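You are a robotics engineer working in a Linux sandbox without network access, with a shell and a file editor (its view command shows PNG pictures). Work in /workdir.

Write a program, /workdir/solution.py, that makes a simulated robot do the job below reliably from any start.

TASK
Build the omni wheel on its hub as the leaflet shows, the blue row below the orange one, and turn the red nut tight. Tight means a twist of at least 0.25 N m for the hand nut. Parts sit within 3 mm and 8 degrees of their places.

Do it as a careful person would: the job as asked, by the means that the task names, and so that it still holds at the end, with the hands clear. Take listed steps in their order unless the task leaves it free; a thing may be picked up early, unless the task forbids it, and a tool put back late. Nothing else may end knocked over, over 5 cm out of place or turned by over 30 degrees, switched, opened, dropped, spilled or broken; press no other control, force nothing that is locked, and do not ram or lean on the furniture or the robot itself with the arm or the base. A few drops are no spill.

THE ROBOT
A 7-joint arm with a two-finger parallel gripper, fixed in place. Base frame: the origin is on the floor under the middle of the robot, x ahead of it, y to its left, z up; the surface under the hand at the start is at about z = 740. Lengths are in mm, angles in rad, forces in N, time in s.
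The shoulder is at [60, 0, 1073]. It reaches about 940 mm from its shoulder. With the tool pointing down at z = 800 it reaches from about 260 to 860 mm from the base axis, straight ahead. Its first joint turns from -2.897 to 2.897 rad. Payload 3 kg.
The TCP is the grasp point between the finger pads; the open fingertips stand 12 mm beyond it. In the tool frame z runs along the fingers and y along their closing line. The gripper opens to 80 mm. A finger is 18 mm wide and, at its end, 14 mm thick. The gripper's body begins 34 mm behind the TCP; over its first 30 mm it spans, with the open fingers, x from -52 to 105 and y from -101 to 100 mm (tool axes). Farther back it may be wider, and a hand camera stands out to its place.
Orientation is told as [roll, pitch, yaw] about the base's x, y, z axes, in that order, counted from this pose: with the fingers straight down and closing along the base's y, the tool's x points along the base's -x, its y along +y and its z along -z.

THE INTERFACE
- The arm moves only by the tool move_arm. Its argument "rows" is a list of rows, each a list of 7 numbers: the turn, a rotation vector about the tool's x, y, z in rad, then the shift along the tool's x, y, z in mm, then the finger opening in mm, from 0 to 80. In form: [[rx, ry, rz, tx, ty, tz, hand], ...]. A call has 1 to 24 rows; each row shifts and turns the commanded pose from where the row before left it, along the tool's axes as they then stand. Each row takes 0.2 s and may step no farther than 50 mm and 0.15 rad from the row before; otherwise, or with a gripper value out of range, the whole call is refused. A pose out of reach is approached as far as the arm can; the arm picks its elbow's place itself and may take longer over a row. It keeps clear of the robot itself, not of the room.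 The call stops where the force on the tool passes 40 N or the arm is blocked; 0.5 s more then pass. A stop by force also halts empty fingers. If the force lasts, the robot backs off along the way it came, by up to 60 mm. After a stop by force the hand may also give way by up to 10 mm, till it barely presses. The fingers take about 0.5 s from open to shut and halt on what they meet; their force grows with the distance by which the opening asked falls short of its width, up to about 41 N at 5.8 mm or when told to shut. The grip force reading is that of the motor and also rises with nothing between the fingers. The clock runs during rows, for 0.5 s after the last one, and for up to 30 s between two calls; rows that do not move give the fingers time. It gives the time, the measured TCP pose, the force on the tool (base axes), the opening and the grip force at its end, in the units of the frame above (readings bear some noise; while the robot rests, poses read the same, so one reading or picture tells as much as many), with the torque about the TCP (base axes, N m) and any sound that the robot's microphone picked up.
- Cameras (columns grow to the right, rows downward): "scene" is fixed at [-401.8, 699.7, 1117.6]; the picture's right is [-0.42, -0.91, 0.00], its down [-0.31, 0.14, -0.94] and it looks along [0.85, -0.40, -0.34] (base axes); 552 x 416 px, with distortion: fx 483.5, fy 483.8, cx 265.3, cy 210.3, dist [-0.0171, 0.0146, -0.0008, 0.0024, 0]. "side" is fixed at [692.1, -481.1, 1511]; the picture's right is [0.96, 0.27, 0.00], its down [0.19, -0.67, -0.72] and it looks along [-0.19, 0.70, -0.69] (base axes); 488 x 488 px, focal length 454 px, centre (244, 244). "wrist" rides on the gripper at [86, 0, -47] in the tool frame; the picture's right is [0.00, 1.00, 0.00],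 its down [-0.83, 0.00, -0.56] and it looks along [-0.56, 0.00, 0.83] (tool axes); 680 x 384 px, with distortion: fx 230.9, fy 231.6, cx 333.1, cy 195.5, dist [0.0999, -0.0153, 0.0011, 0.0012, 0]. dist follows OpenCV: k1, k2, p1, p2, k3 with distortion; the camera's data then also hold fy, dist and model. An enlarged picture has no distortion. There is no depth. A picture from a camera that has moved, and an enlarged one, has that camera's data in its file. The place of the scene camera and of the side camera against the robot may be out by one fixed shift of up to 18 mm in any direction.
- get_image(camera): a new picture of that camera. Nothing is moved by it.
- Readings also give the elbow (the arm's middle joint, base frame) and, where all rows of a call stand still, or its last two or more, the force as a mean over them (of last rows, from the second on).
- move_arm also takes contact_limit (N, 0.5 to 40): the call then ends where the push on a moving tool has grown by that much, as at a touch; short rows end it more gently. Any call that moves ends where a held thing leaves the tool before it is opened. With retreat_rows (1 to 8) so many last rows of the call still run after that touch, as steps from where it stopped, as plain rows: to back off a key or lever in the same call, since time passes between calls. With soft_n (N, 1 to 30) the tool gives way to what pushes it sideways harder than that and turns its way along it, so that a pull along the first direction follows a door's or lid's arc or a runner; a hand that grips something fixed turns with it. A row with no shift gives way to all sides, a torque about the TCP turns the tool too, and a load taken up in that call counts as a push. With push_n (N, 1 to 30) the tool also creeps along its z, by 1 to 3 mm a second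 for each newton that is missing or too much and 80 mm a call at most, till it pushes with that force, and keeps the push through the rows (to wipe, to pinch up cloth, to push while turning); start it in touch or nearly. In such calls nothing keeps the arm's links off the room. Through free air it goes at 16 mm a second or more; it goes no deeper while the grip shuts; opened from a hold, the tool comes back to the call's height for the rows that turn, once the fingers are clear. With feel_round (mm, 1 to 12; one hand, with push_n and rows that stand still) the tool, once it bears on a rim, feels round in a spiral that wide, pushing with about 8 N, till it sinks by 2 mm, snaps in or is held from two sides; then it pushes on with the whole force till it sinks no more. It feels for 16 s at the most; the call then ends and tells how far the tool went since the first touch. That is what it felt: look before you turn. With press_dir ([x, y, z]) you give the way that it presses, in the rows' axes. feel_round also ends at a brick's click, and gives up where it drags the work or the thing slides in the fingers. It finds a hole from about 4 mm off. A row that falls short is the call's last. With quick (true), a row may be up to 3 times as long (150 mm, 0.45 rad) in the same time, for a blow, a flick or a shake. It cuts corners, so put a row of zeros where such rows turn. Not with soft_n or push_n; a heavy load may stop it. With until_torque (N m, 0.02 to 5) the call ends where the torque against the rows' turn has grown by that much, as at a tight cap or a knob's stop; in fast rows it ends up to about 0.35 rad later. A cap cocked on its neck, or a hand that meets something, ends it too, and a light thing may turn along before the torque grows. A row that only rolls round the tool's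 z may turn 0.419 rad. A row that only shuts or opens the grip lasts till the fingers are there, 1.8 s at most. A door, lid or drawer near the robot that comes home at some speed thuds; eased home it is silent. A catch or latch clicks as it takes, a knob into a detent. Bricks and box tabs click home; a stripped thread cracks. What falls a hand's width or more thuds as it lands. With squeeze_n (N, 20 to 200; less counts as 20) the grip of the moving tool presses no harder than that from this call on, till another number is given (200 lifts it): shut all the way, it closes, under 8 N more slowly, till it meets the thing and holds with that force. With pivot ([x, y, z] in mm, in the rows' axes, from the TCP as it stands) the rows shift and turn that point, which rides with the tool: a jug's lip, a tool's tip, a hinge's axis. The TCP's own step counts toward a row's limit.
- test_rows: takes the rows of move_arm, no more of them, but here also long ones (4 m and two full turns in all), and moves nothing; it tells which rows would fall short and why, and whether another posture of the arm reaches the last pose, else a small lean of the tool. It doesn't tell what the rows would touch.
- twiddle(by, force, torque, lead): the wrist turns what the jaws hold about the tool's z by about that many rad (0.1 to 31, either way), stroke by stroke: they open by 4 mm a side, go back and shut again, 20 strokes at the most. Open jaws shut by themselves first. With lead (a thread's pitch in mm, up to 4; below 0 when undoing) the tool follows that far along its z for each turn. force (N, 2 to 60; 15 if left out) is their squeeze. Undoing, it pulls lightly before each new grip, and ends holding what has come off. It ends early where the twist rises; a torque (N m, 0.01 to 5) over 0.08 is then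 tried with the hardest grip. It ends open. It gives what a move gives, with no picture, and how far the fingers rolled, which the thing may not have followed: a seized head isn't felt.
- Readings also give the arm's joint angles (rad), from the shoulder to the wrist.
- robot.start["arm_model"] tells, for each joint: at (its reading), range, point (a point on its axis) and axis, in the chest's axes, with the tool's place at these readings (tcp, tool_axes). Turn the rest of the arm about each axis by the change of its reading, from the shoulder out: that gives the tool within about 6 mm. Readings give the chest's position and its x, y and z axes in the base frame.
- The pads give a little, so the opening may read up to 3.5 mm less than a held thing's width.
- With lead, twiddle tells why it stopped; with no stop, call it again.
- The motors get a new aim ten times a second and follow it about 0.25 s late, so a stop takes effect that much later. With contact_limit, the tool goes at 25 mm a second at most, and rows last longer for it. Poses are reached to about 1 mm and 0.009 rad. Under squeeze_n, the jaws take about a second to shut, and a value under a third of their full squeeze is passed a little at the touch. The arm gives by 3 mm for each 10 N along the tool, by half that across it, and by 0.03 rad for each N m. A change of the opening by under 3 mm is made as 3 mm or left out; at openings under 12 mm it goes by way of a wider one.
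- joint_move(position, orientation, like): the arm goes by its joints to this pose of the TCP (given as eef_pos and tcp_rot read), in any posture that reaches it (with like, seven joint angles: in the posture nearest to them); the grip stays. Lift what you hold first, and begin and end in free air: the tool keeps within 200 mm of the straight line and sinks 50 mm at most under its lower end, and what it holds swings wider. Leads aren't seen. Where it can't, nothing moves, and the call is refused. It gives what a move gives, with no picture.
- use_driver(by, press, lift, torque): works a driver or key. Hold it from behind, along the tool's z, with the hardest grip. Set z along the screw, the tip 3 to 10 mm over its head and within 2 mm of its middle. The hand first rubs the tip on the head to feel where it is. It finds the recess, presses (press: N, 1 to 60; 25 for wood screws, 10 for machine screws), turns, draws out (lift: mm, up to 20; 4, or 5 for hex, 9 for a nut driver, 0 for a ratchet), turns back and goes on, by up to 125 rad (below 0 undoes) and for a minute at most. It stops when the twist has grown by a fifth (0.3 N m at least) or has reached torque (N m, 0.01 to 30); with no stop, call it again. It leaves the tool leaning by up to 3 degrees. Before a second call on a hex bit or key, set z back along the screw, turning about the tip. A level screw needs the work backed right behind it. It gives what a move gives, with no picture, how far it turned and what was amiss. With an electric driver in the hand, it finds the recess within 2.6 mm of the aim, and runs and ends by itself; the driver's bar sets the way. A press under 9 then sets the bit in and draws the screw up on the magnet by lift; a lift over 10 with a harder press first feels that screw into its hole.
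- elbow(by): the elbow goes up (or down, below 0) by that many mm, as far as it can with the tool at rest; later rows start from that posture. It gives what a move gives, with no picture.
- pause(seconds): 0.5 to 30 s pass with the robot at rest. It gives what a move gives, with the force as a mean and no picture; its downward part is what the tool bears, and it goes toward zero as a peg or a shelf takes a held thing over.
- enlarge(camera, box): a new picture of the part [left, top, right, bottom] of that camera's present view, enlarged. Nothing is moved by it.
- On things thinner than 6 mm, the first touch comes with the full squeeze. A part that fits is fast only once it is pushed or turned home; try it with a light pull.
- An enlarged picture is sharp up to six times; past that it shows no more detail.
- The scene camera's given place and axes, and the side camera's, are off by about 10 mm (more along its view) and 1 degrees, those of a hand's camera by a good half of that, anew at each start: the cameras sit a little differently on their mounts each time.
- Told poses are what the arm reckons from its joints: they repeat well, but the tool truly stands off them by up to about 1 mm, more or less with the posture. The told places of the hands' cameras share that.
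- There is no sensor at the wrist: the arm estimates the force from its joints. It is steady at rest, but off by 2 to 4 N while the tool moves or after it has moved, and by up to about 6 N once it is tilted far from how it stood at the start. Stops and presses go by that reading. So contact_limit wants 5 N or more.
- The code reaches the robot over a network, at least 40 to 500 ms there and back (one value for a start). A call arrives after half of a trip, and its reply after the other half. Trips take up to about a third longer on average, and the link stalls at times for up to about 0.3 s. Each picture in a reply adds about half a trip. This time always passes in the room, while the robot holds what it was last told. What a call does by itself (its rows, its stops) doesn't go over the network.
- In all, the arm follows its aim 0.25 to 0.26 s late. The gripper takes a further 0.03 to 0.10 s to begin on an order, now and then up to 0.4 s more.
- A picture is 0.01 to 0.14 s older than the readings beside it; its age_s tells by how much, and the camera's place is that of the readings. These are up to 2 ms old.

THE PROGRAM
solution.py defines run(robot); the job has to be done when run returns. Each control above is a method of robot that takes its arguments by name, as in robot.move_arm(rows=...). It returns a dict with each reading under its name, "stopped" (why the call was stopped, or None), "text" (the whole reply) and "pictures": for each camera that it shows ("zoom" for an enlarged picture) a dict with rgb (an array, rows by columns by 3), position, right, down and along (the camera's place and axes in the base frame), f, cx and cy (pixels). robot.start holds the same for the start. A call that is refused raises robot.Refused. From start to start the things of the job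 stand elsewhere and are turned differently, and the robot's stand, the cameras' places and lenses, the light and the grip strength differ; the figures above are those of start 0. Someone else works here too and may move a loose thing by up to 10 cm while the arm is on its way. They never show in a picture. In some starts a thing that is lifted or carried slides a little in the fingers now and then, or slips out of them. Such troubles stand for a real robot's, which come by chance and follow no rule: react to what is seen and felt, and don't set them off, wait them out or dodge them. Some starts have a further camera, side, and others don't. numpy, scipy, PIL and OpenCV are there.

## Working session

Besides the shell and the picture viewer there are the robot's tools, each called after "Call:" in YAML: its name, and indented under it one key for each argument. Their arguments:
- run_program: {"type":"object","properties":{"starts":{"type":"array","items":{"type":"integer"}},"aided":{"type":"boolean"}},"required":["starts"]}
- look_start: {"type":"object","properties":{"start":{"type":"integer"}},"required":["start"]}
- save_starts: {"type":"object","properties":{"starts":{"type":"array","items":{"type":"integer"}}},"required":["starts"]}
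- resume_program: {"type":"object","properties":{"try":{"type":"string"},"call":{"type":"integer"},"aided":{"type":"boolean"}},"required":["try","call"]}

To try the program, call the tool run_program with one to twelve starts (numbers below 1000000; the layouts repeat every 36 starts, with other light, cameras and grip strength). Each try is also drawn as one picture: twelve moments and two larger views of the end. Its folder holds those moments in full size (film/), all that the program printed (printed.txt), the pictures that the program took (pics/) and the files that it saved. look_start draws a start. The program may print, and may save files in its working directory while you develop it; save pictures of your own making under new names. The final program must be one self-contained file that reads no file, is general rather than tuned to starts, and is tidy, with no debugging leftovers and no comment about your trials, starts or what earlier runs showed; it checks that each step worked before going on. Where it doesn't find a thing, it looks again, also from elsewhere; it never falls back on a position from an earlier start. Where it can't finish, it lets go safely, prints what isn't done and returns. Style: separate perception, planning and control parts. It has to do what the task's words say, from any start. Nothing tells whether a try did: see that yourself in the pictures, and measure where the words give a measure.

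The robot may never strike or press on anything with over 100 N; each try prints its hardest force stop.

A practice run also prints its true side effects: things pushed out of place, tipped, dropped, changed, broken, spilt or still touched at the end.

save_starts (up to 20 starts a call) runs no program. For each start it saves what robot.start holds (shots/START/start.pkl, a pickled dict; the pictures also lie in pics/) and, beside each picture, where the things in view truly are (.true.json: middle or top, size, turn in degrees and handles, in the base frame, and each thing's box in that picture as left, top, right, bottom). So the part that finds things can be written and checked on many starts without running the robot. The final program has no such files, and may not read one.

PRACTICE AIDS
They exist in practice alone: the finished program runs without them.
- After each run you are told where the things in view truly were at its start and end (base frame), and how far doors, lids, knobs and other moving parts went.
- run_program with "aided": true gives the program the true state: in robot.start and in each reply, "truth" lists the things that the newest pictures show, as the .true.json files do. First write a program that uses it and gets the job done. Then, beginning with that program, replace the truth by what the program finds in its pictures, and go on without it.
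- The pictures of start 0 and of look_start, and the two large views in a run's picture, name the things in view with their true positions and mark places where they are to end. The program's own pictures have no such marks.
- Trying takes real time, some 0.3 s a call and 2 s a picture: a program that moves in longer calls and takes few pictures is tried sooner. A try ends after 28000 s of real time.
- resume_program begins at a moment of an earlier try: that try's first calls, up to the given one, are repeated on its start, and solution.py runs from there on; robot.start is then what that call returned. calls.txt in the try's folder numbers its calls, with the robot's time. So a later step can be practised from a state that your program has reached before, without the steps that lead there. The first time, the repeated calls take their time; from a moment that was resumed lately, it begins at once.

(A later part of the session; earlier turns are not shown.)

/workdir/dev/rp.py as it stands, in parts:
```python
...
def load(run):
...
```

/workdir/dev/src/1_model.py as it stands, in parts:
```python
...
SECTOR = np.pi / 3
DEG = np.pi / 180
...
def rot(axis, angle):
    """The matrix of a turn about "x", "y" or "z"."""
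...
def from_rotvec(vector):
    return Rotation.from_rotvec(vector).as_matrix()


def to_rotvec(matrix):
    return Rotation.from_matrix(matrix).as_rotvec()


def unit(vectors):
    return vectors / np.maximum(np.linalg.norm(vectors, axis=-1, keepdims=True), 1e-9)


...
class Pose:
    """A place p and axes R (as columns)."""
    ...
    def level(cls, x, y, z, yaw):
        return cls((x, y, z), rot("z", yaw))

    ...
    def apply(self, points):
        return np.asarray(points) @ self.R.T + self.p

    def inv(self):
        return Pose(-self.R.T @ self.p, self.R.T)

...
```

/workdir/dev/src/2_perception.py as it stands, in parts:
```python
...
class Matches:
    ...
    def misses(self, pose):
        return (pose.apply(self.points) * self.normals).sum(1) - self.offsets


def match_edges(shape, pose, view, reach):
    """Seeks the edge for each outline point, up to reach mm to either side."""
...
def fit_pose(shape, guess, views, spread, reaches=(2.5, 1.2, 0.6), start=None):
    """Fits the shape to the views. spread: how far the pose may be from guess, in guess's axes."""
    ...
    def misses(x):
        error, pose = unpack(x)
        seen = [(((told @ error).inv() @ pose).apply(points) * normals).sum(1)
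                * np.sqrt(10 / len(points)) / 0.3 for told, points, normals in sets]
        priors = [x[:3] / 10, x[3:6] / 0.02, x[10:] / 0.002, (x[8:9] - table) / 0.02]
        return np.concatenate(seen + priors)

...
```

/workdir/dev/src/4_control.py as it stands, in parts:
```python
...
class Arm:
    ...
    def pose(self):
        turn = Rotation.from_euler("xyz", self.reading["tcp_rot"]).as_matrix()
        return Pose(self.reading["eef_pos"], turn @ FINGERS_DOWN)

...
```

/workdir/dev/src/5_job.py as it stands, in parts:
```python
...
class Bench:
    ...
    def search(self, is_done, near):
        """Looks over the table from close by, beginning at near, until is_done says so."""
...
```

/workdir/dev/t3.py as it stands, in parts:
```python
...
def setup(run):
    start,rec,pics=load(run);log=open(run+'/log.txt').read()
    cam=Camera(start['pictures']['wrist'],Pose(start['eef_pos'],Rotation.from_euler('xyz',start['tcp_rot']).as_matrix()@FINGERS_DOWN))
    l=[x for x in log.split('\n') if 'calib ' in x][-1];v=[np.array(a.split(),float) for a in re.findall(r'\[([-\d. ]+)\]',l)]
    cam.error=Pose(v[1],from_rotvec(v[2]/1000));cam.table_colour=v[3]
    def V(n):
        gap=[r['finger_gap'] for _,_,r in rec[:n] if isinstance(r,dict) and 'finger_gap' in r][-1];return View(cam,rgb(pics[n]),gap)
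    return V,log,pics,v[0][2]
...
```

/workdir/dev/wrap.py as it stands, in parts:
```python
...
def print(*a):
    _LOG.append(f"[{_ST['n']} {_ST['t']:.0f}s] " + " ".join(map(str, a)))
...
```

```bash
cd /workdir && cut -c1-200 runs/014_start22/log.txt | sed -n 1,200p | grep -v "^.*stock" | tail -n 130
```

```text
[213 284s]  measured roller [405.7 112.3 751.5] yaw 113.5 tilt 0.3 q 0.94
[218 292s]  picked final=True gap 20.0 open 34 tilt 1 hand [0. 0. 6.] yaw 180
[219 292s]   held [0.9 0.4 4.6] moved [ 0.9  0.4 -0.6] turn [ 0.   1.1 -0.3] q 1.00
[222 295s]   held [0.8 0.3 4.6] moved [-0.1 -0.   0.1] turn [0.  0.1 0. ] q 0.97
[222 295s]   carrier [399.1 413.9 774.8] -44.69 q 0.84
[225 298s]   inslots True off [0.  0.1 0.9] axle [0.1 1.3] q 0.50 kin [0.5 0.  1.1]
[227 301s]  released roller [382.9 349.9 786.7] yaw 164.6 tilt 20.0 q 0.00
[228 301s]   carrier [398.5 414.3 774.4] -44.87 q 0.85
[228 301s] SEAT True off [-0.3  0.1 -0.5] axle [ 0.4 -1.4] q 0.80
[234 307s]   carrier [399.  413.5 774.2] -44.94 q 0.94
[234 307s] SEAT False off [-0.6 -0.3 -0.9] axle [-2.6 -5.8] q 0.84
[234 307s] SEAT False off [-0.3 -0.1 -0.7] axle [-1.9 -7. ] q 0.78
[234 307s] SEAT False off [-0.3 -0.6 -0.6] axle [2.2 6.5] q 0.73
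[234 307s] SEAT False off [-0.3 -0.  -0.8] axle [1.5 6.3] q 0.74
[234 307s] SEAT False off [-0.5 -0.1 -0.9] axle [-1.7 -5.5] q 0.84
[234 307s] SEAT False off [-0.3 -0.4 -1.1] axle [2.2 7.1] q 0.76
[234 307s] strays roller [335.3 397.8 784.5] yaw 106.6 tilt 3.6 q 0.81; roller [444.8 366.6 785.2] yaw 43.8 tilt 5.5 q 0.81; roller [352.8 459.6 785.3] yaw 47.1 tilt 5.8 q 0.77; roller [416.2 477.4 78
[240 319s]  measured False roller [466.  427.3 795.9] yaw 100.5 tilt 15.3 q 0.64 fit 0.30
[243 322s]  gone
[249 327s]   carrier [399.  413.5 774. ] -44.93 q 0.96
[249 327s] SEAT False off [-0.6 -0.3 -0.8] axle [-2.7 -6. ] q 0.83
[249 327s] SEAT False off [-0.2 -0.2 -0.9] axle [-2.  -7.5] q 0.80
[249 327s] SEAT False off [-0.2 -0.6 -0.7] axle [2.8 7.9] q 0.74
[249 327s] SEAT False off [-0.3  0.  -0.8] axle [1.4 6. ] q 0.76
[249 327s] SEAT False off [-0.5  0.  -0.6] axle [-1.8 -6.2] q 0.82
[249 327s] SEAT False off [-0.2 -0.4 -1.1] axle [1.9 6.1] q 0.76
[249 327s] strays roller [335.5 397.7 784.8] yaw 106.9 tilt 4.6 q 0.83; roller [462.3 430.4 784.9] yaw 104.1 tilt 4.9 q 0.81; roller [444.4 366.  784.6] yaw 44.5 tilt 2.3 q 0.80; roller [416.3 477.4 7
[255 338s]  measured roller [353.5 460.  785.5] yaw 44.9 tilt 0.9 q 0.52
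[259 345s]  picked final=True gap 19.7 open 34 tilt 22 hand [0.  2.2 5.6] yaw 180
[259 345s] Trying again: there is no clear way.
[261 349s] Trying again: there is no clear way.
[262 351s] Trying again: there is no clear way.
[263 353s] Trying again: there is no clear way.
[269 361s]   carrier [399.1 413.4 774.2] -44.97 q 0.98
[269 361s] SEAT False off [-0.5 -0.  -0.8] axle [-2.7 -6.3] q 0.86
[269 361s] SEAT False off [-0.2 -0.2 -0.7] axle [-1.6 -6.4] q 0.77
[269 361s] SEAT False off [-0.  -0.5 -0.3] axle [2.3 6.8] q 0.76
[269 361s] SEAT False off [-0.3 -0.2 -0.5] axle [1.9 4.4] q 0.77
[269 361s] SEAT False off [-0.4 -0.2 -1.2] axle [-1.7 -5.4] q 0.83
[269 361s] SEAT False off [-0.1 -0.2 -0.6] axle [2.8 8.4] q 0.78
[269 361s] strays roller [336.3 397.2 786.7] yaw 109.4 tilt 10.3 q 0.83; roller [415.2 477.8 784.2] yaw 163.7 tilt 2.6 q 0.79; roller [444.2 366.4 785.6] yaw 44.5 tilt 2.6 q 0.78; roller [352.7 459.7 
[275 374s]  measured roller [336.3 398.3 785. ] yaw 106.2 tilt 3.2 q 0.56
[280 382s]  picked final=True gap 19.9 open 27 tilt 23 hand [1.  2.2 5.5] yaw 176
[280 382s] Trying again: there is no clear way.
[282 385s] Trying again: there is no clear way.
[283 388s] Trying again: there is no clear way.
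[284 390s] Trying again: there is no clear way.
[290 396s]   carrier [398.9 413.5 774.1] -44.96 q 0.96
[290 396s] SEAT False off [-0.5 -0.1 -1.1] axle [-2.8 -6. ] q 0.83
[290 396s] SEAT False off [-0.2 -0.2 -0.9] axle [-2.1 -7.6] q 0.81
[290 396s] SEAT False off [-0.2 -0.6 -0.5] axle [2.7 8. ] q 0.72
[290 396s] SEAT False off [-0.5 -0.3 -1. ] axle [2.9 7.2] q 0.77
[290 396s] SEAT False off [ 0.  -0.4 -1. ] axle [-2.2 -5.8] q 0.77
[290 396s] SEAT False off [-0.1 -0.2 -0.6] axle [2.1 6.4] q 0.74
[290 396s] strays roller [335.1 397.2 784.8] yaw 106.3 tilt 4.2 q 0.81; roller [461.8 429.7 787. ] yaw 102.4 tilt 11.1 q 0.79; roller [444.  366.3 785.1] yaw 44.4 tilt 2.0 q 0.79; roller [416.1 477.4 
[296 409s]  measured roller [461.9 429.8 785.8] yaw 105.3 tilt 0.8 q 0.63
[300 415s]  picked final=True gap 20.3 open 34 tilt 15 hand [ 0.  -1.6  5.8] yaw 180
[300 415s] Trying again: there is no clear way.
[302 419s] Trying again: there is no clear way.
[303 421s] Trying again: there is no clear way.
[304 423s] Trying again: there is no clear way.
[310 429s]   carrier [399.1 413.4 774.1] -44.98 q 0.97
[310 429s] SEAT False off [-0.5 -0.  -0.9] axle [-2.9 -6.4] q 0.82
[310 429s] SEAT False off [-0.  -0.7 -1.2] axle [1.6 6.1] q 0.78
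[310 429s] SEAT False off [-0.2 -0.6 -0.7] axle [2.3 7. ] q 0.76
[310 429s] SEAT False off [ 0.2 -0.2 -0.6] axle [-1.5 -5.9] q 0.76
[310 429s] SEAT False off [ 0.1 -0.4 -1.1] axle [-2.4 -5.8] q 0.76
[310 429s] SEAT False off [-0.1 -0.3 -0.8] axle [2.  6.4] q 0.71
[310 429s] strays roller [335.5 397.2 785.1] yaw 106.4 tilt 4.5 q 0.83; roller [462.3 431.  785.9] yaw 102.3 tilt 8.2 q 0.82; roller [444.2 366.4 785.6] yaw 44.6 tilt 2.7 q 0.80; roller [416.2 477.1 7
[316 441s]  measured roller [462.1 430.7 786.2] yaw 104.4 tilt 0.9 q 0.58
[320 447s]  picked final=True gap 19.9 open 34 tilt 22 hand [ 0.  -2.2  5.6] yaw 180
[320 447s] Trying again: there is no clear way.
[322 451s] Trying again: there is no clear way.
[323 453s] Trying again: there is no clear way.
[324 456s] Trying again: there is no clear way.
[330 462s]   carrier [399.1 413.4 774.1] -45.03 q 0.96
[330 462s] SEAT False off [-0.5 -0.1 -0.9] axle [-2.4 -5. ] q 0.83
[330 462s] SEAT False off [ 0.  -0.7 -1.1] axle [2.  6.3] q 0.79
[330 462s] SEAT False off [-0.1 -0.6 -0.9] axle [2.5 8.1] q 0.73
[330 462s] SEAT False off [-0.3 -0.2 -0.6] axle [2.1 4.9] q 0.73
[330 462s] SEAT False off [-0.  -0.3 -0.9] axle [-2.5 -6.4] q 0.77
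[330 462s] SEAT False off [-0.1 -0.2 -0.7] axle [1.6 5.1] q 0.76
[330 462s] strays roller [462.4 430.7 785.5] yaw 106.9 tilt 7.0 q 0.80; roller [335.7 397.2 785.7] yaw 106.7 tilt 5.4 q 0.79; roller [444.  366.2 785.4] yaw 44.3 tilt 2.1 q 0.79; roller [353.  459.8 7
[336 475s]  measured False roller [356.3 459.7 781.2] yaw 47.5 tilt 6.1 q 0.63 fit 0.33
[339 477s]  gone
[345 484s]   carrier [398.9 413.5 773.9] -45.06 q 0.97
[345 484s] SEAT False off [-0.5 -0.1 -1. ] axle [-2.6 -5.5] q 0.82
[345 484s] SEAT False off [ 0.  -0.7 -0.9] axle [2.  6.1] q 0.78
[345 484s] SEAT False off [-0.2 -0.6 -0.7] axle [2.4 6.8] q 0.74
[345 484s] SEAT False off [ 0.1 -0.2 -0.6] axle [-1.4 -5.5] q 0.76
[345 484s] SEAT False off [ 0.  -0.3 -1. ] axle [-2.7 -6.7] q 0.76
[345 484s] SEAT False off [-0.1 -0.2 -0.4] axle [2.1 6.5] q 0.74
[345 484s] strays roller [335.3 397.3 785.2] yaw 106.8 tilt 5.9 q 0.81; roller [462.3 430.6 785.3] yaw 106.4 tilt 5.0 q 0.80; roller [443.9 366.2 784.9] yaw 44.3 tilt 2.5 q 0.79; roller [416.1 477.1 7
[351 496s]  measured roller [353.4 460.1 785.4] yaw 46.2 tilt 1.8 q 0.57
[355 503s]  picked final=True gap 20.2 open 34 tilt 22 hand [0.  3.2 7.9] yaw 180
[355 503s] Trying again: there is no clear way.
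[357 506s] Trying again: there is no clear way.
[358 508s] Trying again: there is no clear way.
[359 511s] Trying again: there is no clear way.
[365 518s]   carrier [398.9 413.5 773.9] -45.06 q 0.03
[365 518s] SEAT False off [-1.7  9.2  1.7] axle [-19.6   3.4] q 0.08
[365 518s] SEAT False off [-0.9  0.4  2.4] axle [12.   1.4] q 0.10
[365 518s] SEAT False off [-1.9  2.5  0.1] axle [ 2.4 -0.1] q 0.08
[365 518s] SEAT False off [ 1.3 -0.7 -0.2] axle [ 4.4 -1.8] q 0.04
[365 518s] SEAT False off [-2.4  2.1 -0.9] axle [-9.5 -0. ] q 0.09
[365 518s] SEAT False off [-0.3  0.9 -0.2] axle [-9.5  0.1] q 0.07
[365 518s] strays roller [369.9 361.5 792.4] yaw 163.5 tilt 2.4 q 0.80; roller [325.8 409.2 793.3] yaw 106.4 tilt 7.3 q 0.79; roller [407.9 487.1 791.6] yaw 162.0 tilt 1.8 q 0.77; roller [452.4 438.8 
[371 530s]  measured roller [352.6 464.2 798.8] yaw 53.3 tilt 1.8 q 0.56
[376 538s]  picked final=True gap 20.2 open 34 tilt 8 hand [0.  0.8 5.9] yaw 180
[376 538s] Trying again: there is no clear way.
[378 541s] Trying again: there is no clear way.
[379 543s] Trying again: there is no clear way.
[380 546s] Trying again: there is no clear way.
[386 552s]   carrier [398.9 413.5 773.9] -45.06 q 0.02
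[386 552s] SEAT False off [-0.5 -0.1 -0. ] axle [0.2 0. ] q 0.01
[386 552s] SEAT False off [-2.2 -1.8 -1.1] axle [10.7 -1.4] q 0.07
[386 552s] SEAT False off [ 4.3  0.7 -0.6] axle [ 1.4 -0.2] q 0.07
[386 552s] SEAT False off [-0.3  1.3  2.5] axle [0.4 1.6] q 0.18
[386 552s] SEAT False off [-2.   2.5 -1. ] axle [-9.7  1.4] q 0.10
[386 552s] SEAT False off [-0.3  0.   0.2] axle [-1.   0.1] q 0.02
[386 552s] strays roller [345.9 470.7 795.2] yaw 52.6 tilt 8.4 q 0.88; roller [326.3 409.4 793.8] yaw 107.0 tilt 8.0 q 0.79; roller [370.  361.8 792. ] yaw -16.5 tilt 1.4 q 0.79; roller [452.9 438.8 7
[392 565s]  measured roller [346.4 470.6 795. ] yaw 51.3 tilt 4.4 q 0.49
[397 573s]  picked final=True gap 20.3 open 34 tilt 15 hand [0.  1.6 5.8] yaw 180
[397 573s] Trying again: there is no clear way.
[399 576s] Trying again: there is no clear way.
[400 578s] Trying again: there is no clear way.
[401 580s] Trying again: there is no clear way.
[407 587s]   carrier [398.9 413.5 773.9] -45.06 q 0.03
[407 587s] SEAT False off [-1.8 15.6  5.8] axle [-0.4  6.1] q 0.70
[407 587s] SEAT False off [ 0.5 -0.7 -0.9] axle [10. -1.] q 0.07
```

```bash
cd /workdir && grep -n "test:" runs/014_start5/log.txt | head -5 | cut -c1-250; tail -n 22 runs/014_start5/log.txt | cut -c1-220; cat dev/rp.py; cat dev/t3.py | head -40; cat dev/t14.py
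```

```text
139:[312 378s]   test: would fall short: row 1 (row 1: joint 6 at its end (1 is at the shoulder); short by 38.0 mm and 0.192 rad; another posture of the 
140:[313 378s]   test: would fall short: row 1 (row 1: joint 5, 6 at its end (1 is at the shoulder); short by 35.0 mm and 0.262 rad; another posture of t
141:[314 378s]   test: would fall short: row 1 (row 1: joint 5, 6 at its end (1 is at the shoulder); short by 40.0 mm and 0.279 rad; another posture of t
142:[315 378s]   test: would fall short: row 2 (row 2: joint 5, 6 at its end (1 is at the shoulder); short by 37.0 mm and 0.279 rad; another posture of t
143:[316 378s]   test: would fall short: row 1 (row 1: joint 5, 6 at its end (1 is at the shoulder); short by 5.0 mm and 0.035 rad; another posture of th
[485 410s]   test: would fall short: row 1, 2, 3 (row 1: joint 5, 6 at its end (1 is at the shoulder); short by 26.0 mm and 0.436 rad; another postur
[486 410s]   test: would fall short: row 1, 2 (row 1: joint 5, 6 at its end (1 is at the shoulder); short by 34.0 mm and 0.314 rad; another posture o
[487 410s]   test: would fall short: row 1, 2, 3 (row 1: joint 5, 6 at its end (1 is at the shoulder); short by 36.0 mm and 0.454 rad; another postur
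[488 410s]   test: would fall short: row 1 (row 1: joint 5, 6 at its end (1 is at the shoulder); short by 83.0 mm and 0.314 rad; another posture of t
[489 410s]   test: would fall short: row 1, 2 (row 1: joint 5, 6 at its end (1 is at the shoulder); short by 55.0 mm and 0.262 rad; another posture o
[490 410s]   test: would fall short: row 1, 2, 3, 4 (row 1: joint 5, 6 at its end (1 is at the shoulder); short by 24.0 mm and 0.489 rad; another pos
[494 413s]   test: would fall short: row 1, 2, 3, 4 (row 1: joint 5, 6 at its end (1 is at the shoulder); short by 18.0 mm and 0.367 rad; another pos
[495 413s]   test: would fall short: row 1, 2, 3, 4 (row 1: joint 5, 6 at its end (1 is at the shoulder); short by 20.0 mm and 0.436 rad; another pos
[496 413s]   test: would fall short: row 1, 2, 3 (row 1: joint 5, 6 at its end (1 is at the shoulder); short by 20.0 mm and 0.367 rad; another postur
[497 413s]   test: would fall short: row 1, 2, 3, 4 (row 1: joint 5, 6 at its end (1 is at the shoulder); short by 11.0 mm and 0.436 rad; another pos
[498 413s]   test: would fall short: row 1, 2, 3 (row 1: joint 5, 6 at its end (1 is at the shoulder); short by 12.0 mm and 0.384 rad; another postur
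[499 413s]   test: would fall short: row 1, 2, 3, 4 (row 1: joint 5, 6 at its end (1 is at the shoulder); short by 5.0 mm and 0.436 rad; another post
[500 413s]   test: would fall short: row 1, 2, 3 (row 1: joint 5, 6 at its end (1 is at the shoulder); short by 12.0 mm and 0.384 rad; another postur
[501 413s]   test: would fall short: row 1, 2, 3, 4, 5, 6 (row 1: joint 5, 6 at its end (1 is at the shoulder); short by 13.0 mm and 0.349 rad; anoth
[502 413s]   test: would fall short: row 1, 2, 3, 4, 5, 6 (row 1: joint 5, 6 at its end (1 is at the shoulder); short by 8.0 mm and 0.367 rad; anothe
[503 413s]   test: would fall short: row 1, 2 (row 1: joint 5, 6 at its end (1 is at the shoulder); short by 14.0 mm and 0.244 rad; another posture o
[504 413s]   test: would fall short: row 1, 2, 3, 4, 5, 6 (row 1: joint 5, 6 at its end (1 is at the shoulder); short by 5.0 mm and 0.367 rad; anothe
[505 413s]   test: would fall short: row 1, 2 (row 1: joint 5, 6 at its end (1 is at the shoulder); short by 16.0 mm and 0.297 rad; another posture o
[505 413s] Trying again: there is no clear way.
[508 415s] Stopped at the blue row's rollers: it went wrong too often.
[508 415s] Not done: the blue row's rollers, the blue cover, the orange carrier, the orange row's rollers, the orange cover, the red nut.
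[508 415s] cpu 93
"""helpers: load a run's record, replay it offline"""
import pickle,glob,cv2,numpy as np,sys,os
def load(run):
    start,rec=pickle.load(open(run+'/rec.pkl','rb'))
    files=[f for f in sorted(glob.glob(run+'/pics/*.png'),key=lambda f:int(os.path.basename(f).split('_')[0])) if not os.path.basename(f).startswith('000_')]
    it=iter(files);pics={}
    for name,k,r in rec:
        if isinstance(r,dict):
            for c,p in r.get('pictures',{}).items():
                p['file']=next(it);pics[p['n']]=p
    return start,rec,pics
def rgb(p):
    if 'rgb' not in p: p['rgb']=cv2.imread(p['file'])[...,::-1].copy()
    return p
class Stop(BaseException): pass
class Fake:
    class Refused(Exception): pass
    def __init__(s,run,until=1e9,loose=False):
        s.start,s.rec,s.pics=load(run);s.i=0;s.until=until;s.loose=loose
    def __getattr__(s,name):
        def call(**k):
            if s.i>=min(len(s.rec),s.until): raise Stop()
            n,kk,r=s.rec[s.i];s.i+=1
            if n!=name: print('DIVERGED at',s.i,n,name);raise Stop()
            if isinstance(r,str): raise s.Refused(r)
            for p in r.get('pictures',{}).values(): rgb(p)
            return r
        return call
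def program(run=None):
    G={'REPLAY':1,'__name__':'__main__'}
    src=open(run+'/solution.py').read() if run else ''.join(open(f).read() for f in sorted(glob.glob('/workdir/dev/src/*.py')))+open('/workdir/dev/wrap.py').read()
    exec(compile(src,'sol','exec'),G);return G
def replay(run,until=1e9,G=None):
    """returns (G, bench, assembly) as they stand after call number until"""
    G=G or program(run);keep={}
    old=G['Assembly'].__init__
    def init(s,b): old(s,b);keep['a']=s
    G['Assembly'].__init__=init
    f=Fake(run,until)
    try: G['run'](f)
    except Stop: pass
    G['FAKE']=f
    return G,keep['a'].bench,keep['a']
def draw(G,view,things,im=None,col=(0,255,0)):
    im=view.picture['rgb'][...,::-1].copy() if im is None else im
    for t in things:
        _,px,*_=G['trace'](t.shape,t.pose,view)
        for u in px: cv2.circle(im,tuple(int(v) for v in (u*16).round()),14,col,-1,cv2.LINE_AA,4)
    return im
if __name__=='__main__':
    # rp.py run cols scale n1 n2 ... | a-b : montage of the pictures by call number
    sys.path.insert(0,'/workdir/dev');from show import tile
    _,_,pics=load(sys.argv[1]);ims=[]
    for a in sys.argv[4:]:
        lo,hi=(map(int,a.split('-')) if '-' in a else (int(a),)*2)
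        for n in sorted(pics):
            if lo<=n<=hi:
                im=cv2.imread(pics[n]['file']);cv2.putText(im,str(n),(5,24),0,.9,(0,255,0),2);ims.append(im)
    tile(ims,int(sys.argv[2]),'/workdir/dev/m.png',float(sys.argv[3]))
import sys;sys.path.insert(0,'dev');from rp import *;from show import tile
import re
G=program();globals().update({k:v for k,v in G.items() if k not in('print','run','__name__')})
def setup(run):
    start,rec,pics=load(run);log=open(run+'/log.txt').read()
    cam=Camera(start['pictures']['wrist'],Pose(start['eef_pos'],Rotation.from_euler('xyz',start['tcp_rot']).as_matrix()@FINGERS_DOWN))
    l=[x for x in log.split('\n') if 'calib ' in x][-1];v=[np.array(a.split(),float) for a in re.findall(r'\[([-\d. ]+)\]',l)]
    cam.error=Pose(v[1],from_rotvec(v[2]/1000));cam.table_colour=v[3]
    def V(n):
        gap=[r['finger_gap'] for _,_,r in rec[:n] if isinstance(r,dict) and 'finger_gap' in r][-1];return View(cam,rgb(pics[n]),gap)
    return V,log,pics,v[0][2]
if __name__=='__main__':
  D=[]
  for s in (0,2,16):
    V,log,pics,tb=setup(f'runs/013_start{s}')
    for m in list(re.finditer(r'\[(\d+) \d+s\]  measured roller \[([-\d. ]+)\] yaw ([-\d.]+)',log))[:8]:
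        n=int(m[1]);p=np.array(m[2].split(),float);D.append((V(n),V(max(k for k in pics if k<n)),Pose.level(p[0],p[1],tb+11,float(m[3])*DEG)))
  def model(L,r,e,ch):
    B=Barrel();st=np.linspace(-L+ch,L-ch,15);ra=r-(r-e)*(st/L)**2
    if ch: st=np.r_[-L,st,L];ra=np.r_[e-ch,ra,e-ch]
    B.skin=B._revolve(st,ra,60);return B
  for par in [(19,11,8.5,0),(19,10.95,8.6,1),(18.5,11,8.5,0),(18.5,11,8.8,0),(18,11,8.8,0),(18.5,10.8,8.5,0),(18.5,11,8.2,0),(19,11,8.2,0),(19,11,7.9,0),(19,10.8,8.2,0)]:
    B=model(*par);o=[]
    for v,w,g in D:
        t=fit_pose(B,g,[v],(10,10,5,.01,.001,.3));m=match_edges(B,t.pose,v,.5);u=fit_pose(B,g,[w,v],ANY_ROLLER_POSE)
        o.append((t.pose.p[2]-g.p[2],np.median(np.abs(m.misses(t.pose)))*100,u.pose.p[2]-g.p[2],u.pose.tilt/DEG,u.quality*100))
    print(par,np.median(o,0).round(2),np.std(o,0))
import sys;sys.path.insert(0,'dev');from t3 import *
np.set_printoptions(precision=2,suppress=True,linewidth=200)
for run in ['014_start0','014_start5','014_start22','014_start11','013_start2','013_start16']:
    run='runs/'+run;V,log,pics,tb=setup(run);start,rec,_=load(run)
    l=[x for x in log.split('\n') if 'calib ' in x][-1];m=re.search(r'\[(\d+) .*calib 4 (\w+) \[([-\d. ]+)\] yaw ([-\d.]+)',l)
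    shape=G['_SHAPES'][m[2]];pose=Pose.level(*np.array(m[3].split(),float),float(m[4])*DEG)
    ns=[r['pictures']['zoom']['n'] for n,k,r in rec[:int(m[1])] if n=='enlarge'][:4]
    sets=[];e0=V(ns[0]).camera.error
    for n in ns:
        v=V(n);t=fit_pose(shape,pose,[v],(3,3,3,.02,.02,.05));mt=match_edges(shape,t.pose,v,.6);good=np.abs(mt.misses(t.pose))<max(.45,mt.pixel)
        pts=mt.points[good];idx=[np.argmin(np.linalg.norm(shape.points-p,axis=1)) for p in pts]
        # plane through the eye and the edge as found
        W=t.pose.apply(pts)-mt.misses(t.pose)[good][:,None]*mt.normals[good];T=shape.tangents[idx]@t.pose.R.T
        sets.append((v.told,pts,shape.outward[idx],v.frame.inv().apply(W),v.frame.inv().apply(W+T),mt.pixel))
    def solve(free):
        def f(x):
            err=Pose(x[:3],from_rotvec(x[3:6]));P=Pose(x[6:9],rot('z',x[9])@from_rotvec([x[10],x[11],0]));s,fs,grow,px=x[12:16];o=[]
            for told,pts,out,a,b,pix in sets:
                N=unit(np.cross(a*[1,1,1+fs],b*[1,1,1+fs]))
                o.append((((told@err).inv()@P).apply(pts*[1+s,1+s,1]+(grow+px*pix)*out)*N).sum(1)*np.sqrt(10/len(pts))/.3)
            return np.concatenate(o+[x[:3]/10,x[3:6]/.02,x[10:12]/.002,(x[8:9]-tb)/.02,x[12:16]/np.where(free,[.1,.1,1,2],1e-6)])
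        r=least_squares(f,np.r_[e0.p,to_rotvec(e0.R),pose.p,pose.yaw,0,0,0,0,0,0],x_scale='jac');print('  ',free,'cost',round(r.cost,2),r.x[:3],1000*r.x[3:6],'s% f%',100*r.x[12:14],'grow',r.x[14:])
    print(run,m[2],e0.p,1000*to_rotvec(e0.R),[round(s[-1],2) for s in sets])
    for fr in ([0,0,0,0],[1,0,0,0],[0,1,0,0],[1,1,0,0],[1,1,1,1]): solve(fr)
```

```bash
cd /workdir && python dev/rp.py runs/014_start22 2 1.0 228-234 && sed -n 130,145p runs/014_start5/log.txt | cut -c1-400; python - <<'E'
import sys;sys.path.insert(0,'dev');from rp import *
start,rec,pics=load('runs/014_start5')
for i,(n,k,r) in enumerate(rec):
    if isinstance(r,dict) and n=='move_arm' and i>40 and i<330 and (i%12==0 or i>290): print(i+1,np.round(r['eef_pos']),np.round(r['tcp_rot'],2),[k for k in r if 'joint' in k] and r['joint_angles'] if 'joint_angles' in r else list(r))
E
```

```text
[296 352s] SEAT False off [-0.3 -1.5 -3.5] axle [2.7 8.3] q 0.77
[296 352s] SEAT False off [ 0.1 -0.6 -3.2] axle [-2.6 -7.7] q 0.76
[296 352s] strays roller [418.1 243.9 785.2] yaw 163.7 tilt 6.2 q 0.70; roller [452.  371.2 785.1] yaw 164.4 tilt 0.4 q 0.69; roller [498.3 325.7 785.8] yaw 109.4 tilt 14.2 q 0.69; roller [388.1 353.5 786.2] yaw 46.8 tilt 4.2 q 0.66; roller [371.9 291.  787.2] yaw 109.7 tilt 14.1 q 0.64; roller [480.6 261.6 786. ] yaw 44.6 tilt 4.8 q 0.63
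[302 365s]  measured roller [371.4 292.  785.4] yaw 105.6 tilt 2.0 q 0.76
[307 372s]  picked final=True gap 20.0 open 27 tilt 22 hand [0.  3.2 7.9] yaw 180
[307 372s] Trying again: there is no clear way.
[309 375s] Trying again: there is no clear way.
[310 376s] Trying again: there is no clear way.
[311 378s] Trying again: there is no clear way.
[312 378s]   test: would fall short: row 1 (row 1: joint 6 at its end (1 is at the shoulder); short by 38.0 mm and 0.192 rad; another posture of the 
[313 378s]   test: would fall short: row 1 (row 1: joint 5, 6 at its end (1 is at the shoulder); short by 35.0 mm and 0.262 rad; another posture of t
[314 378s]   test: would fall short: row 1 (row 1: joint 5, 6 at its end (1 is at the shoulder); short by 40.0 mm and 0.279 rad; another posture of t
[315 378s]   test: would fall short: row 2 (row 2: joint 5, 6 at its end (1 is at the shoulder); short by 37.0 mm and 0.279 rad; another posture of t
[316 378s]   test: would fall short: row 1 (row 1: joint 5, 6 at its end (1 is at the shoulder); short by 5.0 mm and 0.035 rad; another posture of th
[317 378s]   test: would fall short: row 1 (row 1: joint 5, 6 at its end (1 is at the shoulder); short by 38.0 mm and 0.367 rad; another posture of t
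[318 378s]   test: would fall short: row 1 (row 1: joint 5, 6 at its end (1 is at the shoulder); short by 72.0 mm and 0.506 rad; another posture of t
73 [207. 327. 802.] [ 0.   -0.    3.08] ['stopped', 'text', 't', 'eef_pos', 'tcp_rot', 'ft_force', 'moment', 'finger_gap', 'grip_force', 'joint angles', 'elbow', "joints allow a turn about the tool's z of", 'chest position', 'chest axes', 'pictures']
85 [208. 330. 802.] [-0.   -0.    3.07] ['stopped', 'text', 't', 'eef_pos', 'tcp_rot', 'ft_force', 'moment', 'finger_gap', 'grip_force', 'joint angles', 'elbow', "joints allow a turn about the tool's z of", 'chest position', 'chest axes', 'pictures']
97 [434. 308. 805.] [-0.    0.    2.88] ['stopped', 'text', 't', 'eef_pos', 'tcp_rot', 'ft_force', 'mean force', 'moment', 'finger_gap', 'grip_force', 'joint angles', 'elbow', "joints allow a turn about the tool's z of", 'chest position', 'chest axes', 'pictures']
109 [492. 403. 802.] [-0.    0.18  0.54] ['stopped', 'text', 't', 'eef_pos', 'tcp_rot', 'ft_force', 'moment', 'finger_gap', 'grip_force', 'joint angles', 'elbow', "joints allow a turn about the tool's z of", 'chest position', 'chest axes', 'pictures']
133 [544. 366. 758.] [0.   0.16 0.54] ['stopped', 'text', 't', 'eef_pos', 'tcp_rot', 'ft_force', 'mean force', 'moment', 'finger_gap', 'grip_force', 'joint angles', 'elbow', "joints allow a turn about the tool's z of", 'chest position', 'chest axes', 'pictures']
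157 [385. 352. 816.] [-0.35 -0.18  0.9 ] ['stopped', 'text', 't', 'eef_pos', 'tcp_rot', 'ft_force', 'moment', 'finger_gap', 'grip_force', 'joint angles', 'elbow', "joints allow a turn about the tool's z of", 'chest position', 'chest axes', 'pictures']
169 [433. 173. 802.] [ 0.   -0.17  1.64] ['stopped', 'text', 't', 'eef_pos', 'tcp_rot', 'ft_force', 'moment', 'finger_gap', 'grip_force', 'joint angles', 'elbow', "joints allow a turn about the tool's z of", 'chest position', 'chest axes', 'pictures']
193 [562. 298. 757.] [ 0.   -0.19  2.66] ['stopped', 'text', 't', 'eef_pos', 'tcp_rot', 'ft_force', 'mean force', 'moment', 'finger_gap', 'grip_force', 'joint angles', 'elbow', "joints allow a turn about the tool's z of", 'chest position', 'chest axes', 'pictures']
229 [529. 163. 917.] [ 0.49 -0.04  0.74] ['stopped', 'text', 't', 'eef_pos', 'tcp_rot', 'ft_force', 'moment', 'finger_gap', 'grip_force', 'joint angles', 'elbow', "joints allow a turn about the tool's z of", 'chest position', 'chest axes', 'pictures']
241 [488. 241. 830.] [ 0.39 -0.22  0.65] ['stopped', 'text', 't', 'eef_pos', 'tcp_rot', 'ft_force', 'moment', 'finger_gap', 'grip_force', 'joint angles', 'elbow', "joints allow a turn about the tool's z of", 'chest position', 'chest axes', 'pictures']
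265 [499. 326. 791.] [ 0.38 -0.03  1.82] ['stopped', 'text', 't', 'eef_pos', 'tcp_rot', 'ft_force', 'mean force', 'moment', 'finger_gap', 'grip_force', 'joint angles', 'elbow', "joints allow a turn about the tool's z of", 'chest position', 'chest axes', 'pictures']
289 [496. 322. 870.] [0.38 0.02 1.88] ['stopped', 'text', 't', 'eef_pos', 'tcp_rot', 'ft_force', 'mean force', 'moment', 'finger_gap', 'grip_force', 'joint angles', 'elbow', "joints allow a turn about the tool's z of", 'chest position', 'chest axes', 'pictures']
292 [422. 310. 919.] [-0.   -0.    1.89] ['stopped', 'text', 't', 'eef_pos', 'tcp_rot', 'ft_force', 'moment', 'finger_gap', 'grip_force', 'joint angles', 'elbow', "joints allow a turn about the tool's z of", 'chest position', 'chest axes', 'pictures']
295 [457. 363. 905.] [-0.    0.42  0.99] ['stopped', 'text', 't', 'eef_pos', 'tcp_rot', 'ft_force', 'moment', 'finger_gap', 'grip_force', 'joint angles', 'elbow', "joints allow a turn about the tool's z of", 'chest position', 'chest axes', 'pictures']
298 [313. 302. 934.] [-0.26  0.24  1.92] ['stopped', 'text', 't', 'eef_pos', 'tcp_rot', 'ft_force', 'moment', 'finger_gap', 'grip_force', 'joint angles', 'elbow', "joints allow a turn about the tool's z of", 'chest position', 'chest axes', 'pictures']
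301 [355. 286. 827.] [-0.39 -0.03  1.85] ['stopped', 'text', 't', 'eef_pos', 'tcp_rot', 'ft_force', 'moment', 'finger_gap', 'grip_force', 'joint angles', 'elbow', "joints allow a turn about the tool's z of", 'chest position', 'chest axes', 'pictures']
303 [360. 287. 819.] [-0.39 -0.04  1.84] ['stopped', 'text', 't', 'eef_pos', 'tcp_rot', 'ft_force', 'moment', 'finger_gap', 'grip_force', 'joint angles', 'elbow', "joints allow a turn about the tool's z of", 'chest position', 'chest axes', 'pictures']
304 [358. 287. 819.] [-0.39 -0.04  1.84] ['stopped', 'text', 't', 'eef_pos', 'tcp_rot', 'ft_force', 'moment', 'finger_gap', 'grip_force', 'joint angles', 'elbow', "joints allow a turn about the tool's z of", 'chest position', 'chest axes', 'pictures']
305 [368. 291. 793.] [-0.39 -0.04  1.84] ['stopped', 'text', 't', 'eef_pos', 'tcp_rot', 'ft_force', 'moment', 'finger_gap', 'grip_force', 'joint angles', 'elbow', "joints allow a turn about the tool's z of", 'chest position', 'chest axes', 'pictures']
306 [368. 291. 793.] [-0.39 -0.04  1.84] ['stopped', 'text', 't', 'eef_pos', 'tcp_rot', 'ft_force', 'mean force', 'moment', 'finger_gap', 'grip_force', 'joint angles', 'elbow', "joints allow a turn about the tool's z of", 'chest position', 'chest axes', 'pictures']
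307 [368. 291. 838.] [-0.39 -0.04  1.84] ['stopped', 'text', 't', 'eef_pos', 'tcp_rot', 'ft_force', 'moment', 'finger_gap', 'grip_force', 'joint angles', 'elbow', "joints allow a turn about the tool's z of", 'chest position', 'chest axes', 'pictures']
308 [368. 291. 838.] [-0.39 -0.03  1.84] ['stopped', 'text', 't', 'eef_pos', 'tcp_rot', 'ft_force', 'mean force', 'moment', 'finger_gap', 'grip_force', 'joint angles', 'elbow', "joints allow a turn about the tool's z of", 'chest position', 'chest axes', 'pictures']
309 [368. 291. 871.] [-0.39 -0.04  1.84] ['stopped', 'text', 't', 'eef_pos', 'tcp_rot', 'ft_force', 'moment', 'finger_gap', 'grip_force', 'joint angles', 'elbow', "joints allow a turn about the tool's z of", 'chest position', 'chest axes', 'pictures']
310 [368. 291. 870.] [-0.39 -0.04  1.84] ['stopped', 'text', 't', 'eef_pos', 'tcp_rot', 'ft_force', 'mean force', 'moment', 'finger_gap', 'grip_force', 'joint angles', 'elbow', "joints allow a turn about the tool's z of", 'chest position', 'chest axes', 'pictures']
311 [368. 291. 870.] [-0.39 -0.04  1.84] ['stopped', 'text', 't', 'eef_pos', 'tcp_rot', 'ft_force', 'mean force', 'moment', 'finger_gap', 'grip_force', 'joint angles', 'elbow', "joints allow a turn about the tool's z of", 'chest position', 'chest axes', 'pictures']
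323 [378. 303. 907.] [0.   0.4  3.05] ['stopped', 'text', 't', 'eef_pos', 'tcp_rot', 'ft_force', 'moment', 'finger_gap', 'grip_force', 'joint angles', 'elbow', "joints allow a turn about the tool's z of", 'chest position', 'chest axes', 'pictures']
```

View /workdir/dev/m.png

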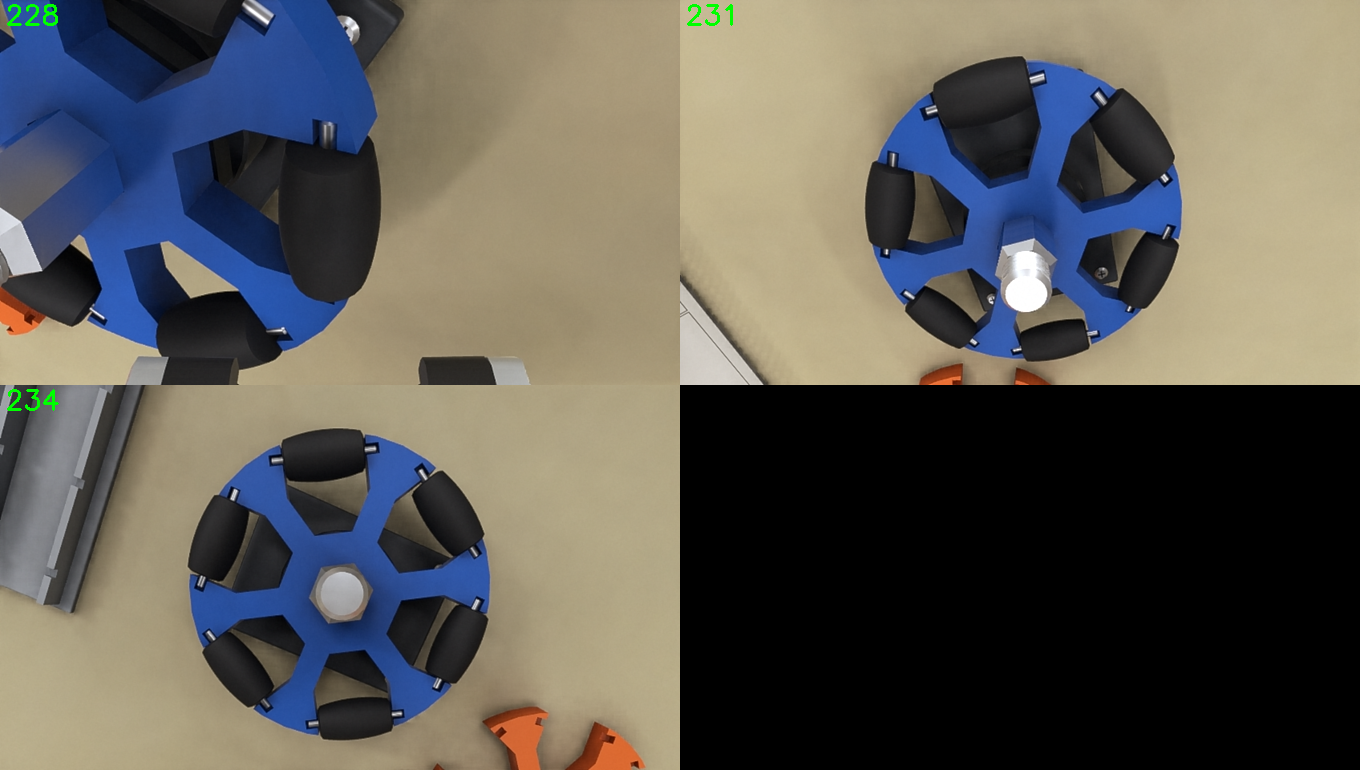

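```bash
cd /workdir && cat > dev/t15.py <<'E'
import sys;sys.path.insert(0,'dev');from t3 import *
np.set_printoptions(precision=2,suppress=True,linewidth=200)
def classes(shape):
    # fold each outline point into one half sector, and name its edge
    out=[]
    for p,n in zip(shape.points,shape.outward):
        a=np.arctan2(p[1],p[0]);k=np.round(a/SECTOR);q=rot('z',-k*SECTOR)@p;m=rot('z',-k*SECTOR)@n
        if q[1]<0: q=q*[1,-1,1];m=m*[1,-1,1]
        r=np.hypot(*p[:2])
        if r<20: c='hole'
        elif m[0]>.99 and q[0]<32: c='core'
        elif q[0]<48: c='neck'
        elif m[1]<-.99 and q[1]<21: c='gap'
        elif m[1]<-.99: c='slotend'
        elif m[0]>.99 and q[0]<65: c='slotin'
        elif m[0]<-.99: c='slotout'
        elif q[1]<26: c='rim1'
        else: c='rim2'
        out.append(c)
    return out
names=['hole','core','neck','gap','slotend','slotin','slotout','rim1','rim2']
for run in ['014_start0','014_start5','014_start22','014_start11','013_start2','013_start16']:
    run='runs/'+run;V,log,pics,tb=setup(run);start,rec,_=load(run)
    l=[x for x in log.split('\n') if 'calib ' in x][-1];m=re.search(r'\[(\d+) .*calib 4 (\w+) \[([-\d. ]+)\] yaw ([-\d.]+)',l)
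    shape=G['_SHAPES'][m[2]];pose=Pose.level(*np.array(m[3].split(),float),float(m[4])*DEG)
    cl=np.array([names.index(c) for c in classes(shape)])
    ns=[r['pictures']['zoom']['n'] for n,k,r in rec[:int(m[1])] if n=='enlarge'][:4]
    sets=[];e0=V(ns[0]).camera.error
    for n in ns:
        v=V(n);t=fit_pose(shape,pose,[v],(3,3,3,.02,.02,.05));mt=match_edges(shape,t.pose,v,.6);good=np.abs(mt.misses(t.pose))<max(.6,mt.pixel)
        pts=mt.points[good];idx=[np.argmin(np.linalg.norm(shape.points-p,axis=1)) for p in pts]
        W=t.pose.apply(pts)-mt.misses(t.pose)[good][:,None]*mt.normals[good];T=shape.tangents[idx]@t.pose.R.T
        sets.append((v.told,pts,shape.outward[idx],v.frame.inv().apply(W),v.frame.inv().apply(W+T),cl[idx]))
    def f(x):
        err=Pose(x[:3],from_rotvec(x[3:6]));P=Pose(x[6:9],rot('z',x[9])@from_rotvec([x[10],x[11],0]));o=[]
        for told,pts,out,a,b,c in sets:
            N=unit(np.cross(a,b))
            o.append((((told@err).inv()@P).apply(pts+x[12:][c][:,None]*out)*N).sum(1)*np.sqrt(10/len(pts))/.3)
        return np.concatenate(o+[x[:3]/10,x[3:6]/.02,x[10:12]/.002,(x[8:9]-tb)/.02,x[12:]/3])
    r=least_squares(f,np.r_[e0.p,to_rotvec(e0.R),pose.p,pose.yaw,0,0,np.zeros(9)],x_scale='jac')
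    print(run,m[2],'cost',round(r.cost,2),r.x[:3]-e0.p,dict(zip(names,r.x[12:].round(2).tolist())))
E
python dev/t15.py; python - <<'E'
import json,glob
d=json.load(open(glob.glob('/workdir/shots/0/pics/*scene.true.json')[0]))
for t in (d if isinstance(d,list) else d.get('things',d))[:22]: print(t)
E
```

```text
runs/014_start0 blueCarrier cost 3.8 [-0.01  0.38  0.79] {'hole': -0.02, 'core': -0.27, 'neck': -0.04, 'gap': 0.07, 'slotend': 0.09, 'slotin': -0.44, 'slotout': 0.66, 'rim1': -0.46, 'rim2': -0.4}
runs/014_start5 blueCover cost 4.01 [0.15 0.42 0.9 ] {'hole': -0.12, 'core': -0.31, 'neck': -0.12, 'gap': -0.03, 'slotend': 0.0, 'slotin': 0.0, 'slotout': 0.0, 'rim1': -0.52, 'rim2': -0.41}
runs/014_start22 blueCarrier cost 5.57 [0.04 0.32 0.79] {'hole': -0.07, 'core': -0.26, 'neck': -0.04, 'gap': 0.06, 'slotend': 0.1, 'slotin': -0.41, 'slotout': 0.62, 'rim1': -0.43, 'rim2': -0.37}
runs/014_start11 blueCarrier cost 2.47 [-0.02  0.44  1.  ] {'hole': 0.02, 'core': -0.29, 'neck': -0.01, 'gap': 0.09, 'slotend': 0.15, 'slotin': -0.43, 'slotout': 0.7, 'rim1': -0.42, 'rim2': -0.38}
runs/013_start2 blueCarrier cost 21.02 [0.2  0.36 1.09] {'hole': -0.03, 'core': -0.31, 'neck': -0.03, 'gap': 0.09, 'slotend': 0.12, 'slotin': -0.52, 'slotout': 0.74, 'rim1': -0.54, 'rim2': -0.47}
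runs/013_start16 blueCover cost 3.12 [0.07 0.36 0.86] {'hole': -0.14, 'core': -0.36, 'neck': -0.16, 'gap': -0.06, 'slotend': -0.0, 'slotin': -0.0, 'slotout': -0.0, 'rim1': -0.5, 'rim2': -0.44}
{'name': 'slotted carrier', 'centre': [269.0, 333.0, 747.0], 'size': [143.0, 149.0, 14.0], 'yaw': 56.0, 'tilt': 0, 'foot_top_z': [740.0, 754.0], 'box': [262, 243, 346, 288]}
{'name': 'wheel roller', 'centre': [589.0, 236.0, 751.0], 'size': [50.0, 21.0, 21.0], 'yaw': 103.0, 'tilt': 0, 'foot_top_z': [740.0, 761.0], 'box': [266, 197, 282, 207]}
{'name': 'wheel roller', 'centre': [366.0, 241.0, 751.0], 'size': [50.0, 21.0, 21.0], 'yaw': -105.0, 'tilt': 0, 'foot_top_z': [740.0, 761.0], 'box': [308, 229, 332, 240]}
{'name': 'wheel roller', 'centre': [602.0, 150.0, 755.0], 'size': [50.0, 21.0, 21.0], 'yaw': -132.0, 'tilt': 0, 'foot_top_z': [744.0, 765.0], 'box': [293, 189, 312, 198]}
{'name': 'wheel roller', 'centre': [614.0, 421.0, 751.0], 'size': [50.0, 21.0, 21.0], 'yaw': -173.0, 'tilt': 0, 'foot_top_z': [740.0, 761.0], 'box': [189, 206, 203, 218]}
{'name': 'wheel roller', 'centre': [899.0, 87.0, 751.0], 'size': [50.0, 21.0, 21.0], 'yaw': -8.0, 'tilt': 0, 'foot_top_z': [740.0, 761.0], 'box': [269, 163, 278, 171]}
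{'name': 'wheel roller', 'centre': [438.0, 225.0, 751.0], 'size': [50.0, 21.0, 21.0], 'yaw': -134.0, 'tilt': 0, 'foot_top_z': [740.0, 761.0], 'box': [298, 216, 321, 226]}
{'name': 'plain cover', 'centre': [181.0, 559.0, 744.0], 'size': [143.0, 149.0, 9.0], 'yaw': -69.0, 'tilt': 0, 'foot_top_z': [740.0, 749.0], 'box': [140, 293, 247, 356]}
{'name': 'slotted carrier', 'centre': [398.0, 482.0, 747.0], 'size': [149.0, 143.0, 14.0], 'yaw': -46.0, 'tilt': 0, 'foot_top_z': [740.0, 754.0], 'box': [159, 234, 240, 275]}
{'name': 'wheel roller', 'centre': [372.0, 173.0, 751.0], 'size': [50.0, 21.0, 21.0], 'yaw': -138.0, 'tilt': 0, 'foot_top_z': [740.0, 761.0], 'box': [336, 221, 360, 233]}
{'name': 'wheel roller', 'centre': [515.0, 26.0, 751.0], 'size': [50.0, 21.0, 21.0], 'yaw': -65.0, 'tilt': 0, 'foot_top_z': [740.0, 761.0], 'box': [358, 193, 372, 203]}
{'name': 'wheel roller', 'centre': [632.0, -81.0, 751.0], 'size': [50.0, 21.0, 21.0], 'yaw': 163.0, 'tilt': 0, 'foot_top_z': [740.0, 761.0], 'box': [367, 175, 377, 185]}
{'name': 'wheel roller', 'centre': [490.0, 83.0, 751.0], 'size': [50.0, 21.0, 21.0], 'yaw': 33.0, 'tilt': 0, 'foot_top_z': [740.0, 761.0], 'box': [341, 199, 362, 209]}
{'name': 'wheel roller', 'centre': [808.0, 233.0, 751.0], 'size': [50.0, 21.0, 21.0], 'yaw': 147.0, 'tilt': 0, 'foot_top_z': [740.0, 761.0], 'box': [236, 175, 244, 185]}
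{'name': 'wheel roller', 'centre': [854.0, 13.0, 751.0], 'size': [50.0, 21.0, 21.0], 'yaw': -89.0, 'tilt': 0, 'foot_top_z': [740.0, 761.0], 'box': [294, 163, 309, 171]}
{'name': 'plain cover', 'centre': [384.0, 723.0, 744.0], 'size': [149.0, 143.0, 9.0], 'yaw': 144.0, 'tilt': 0, 'foot_top_z': [740.0, 749.0], 'box': [11, 263, 110, 312]}
```

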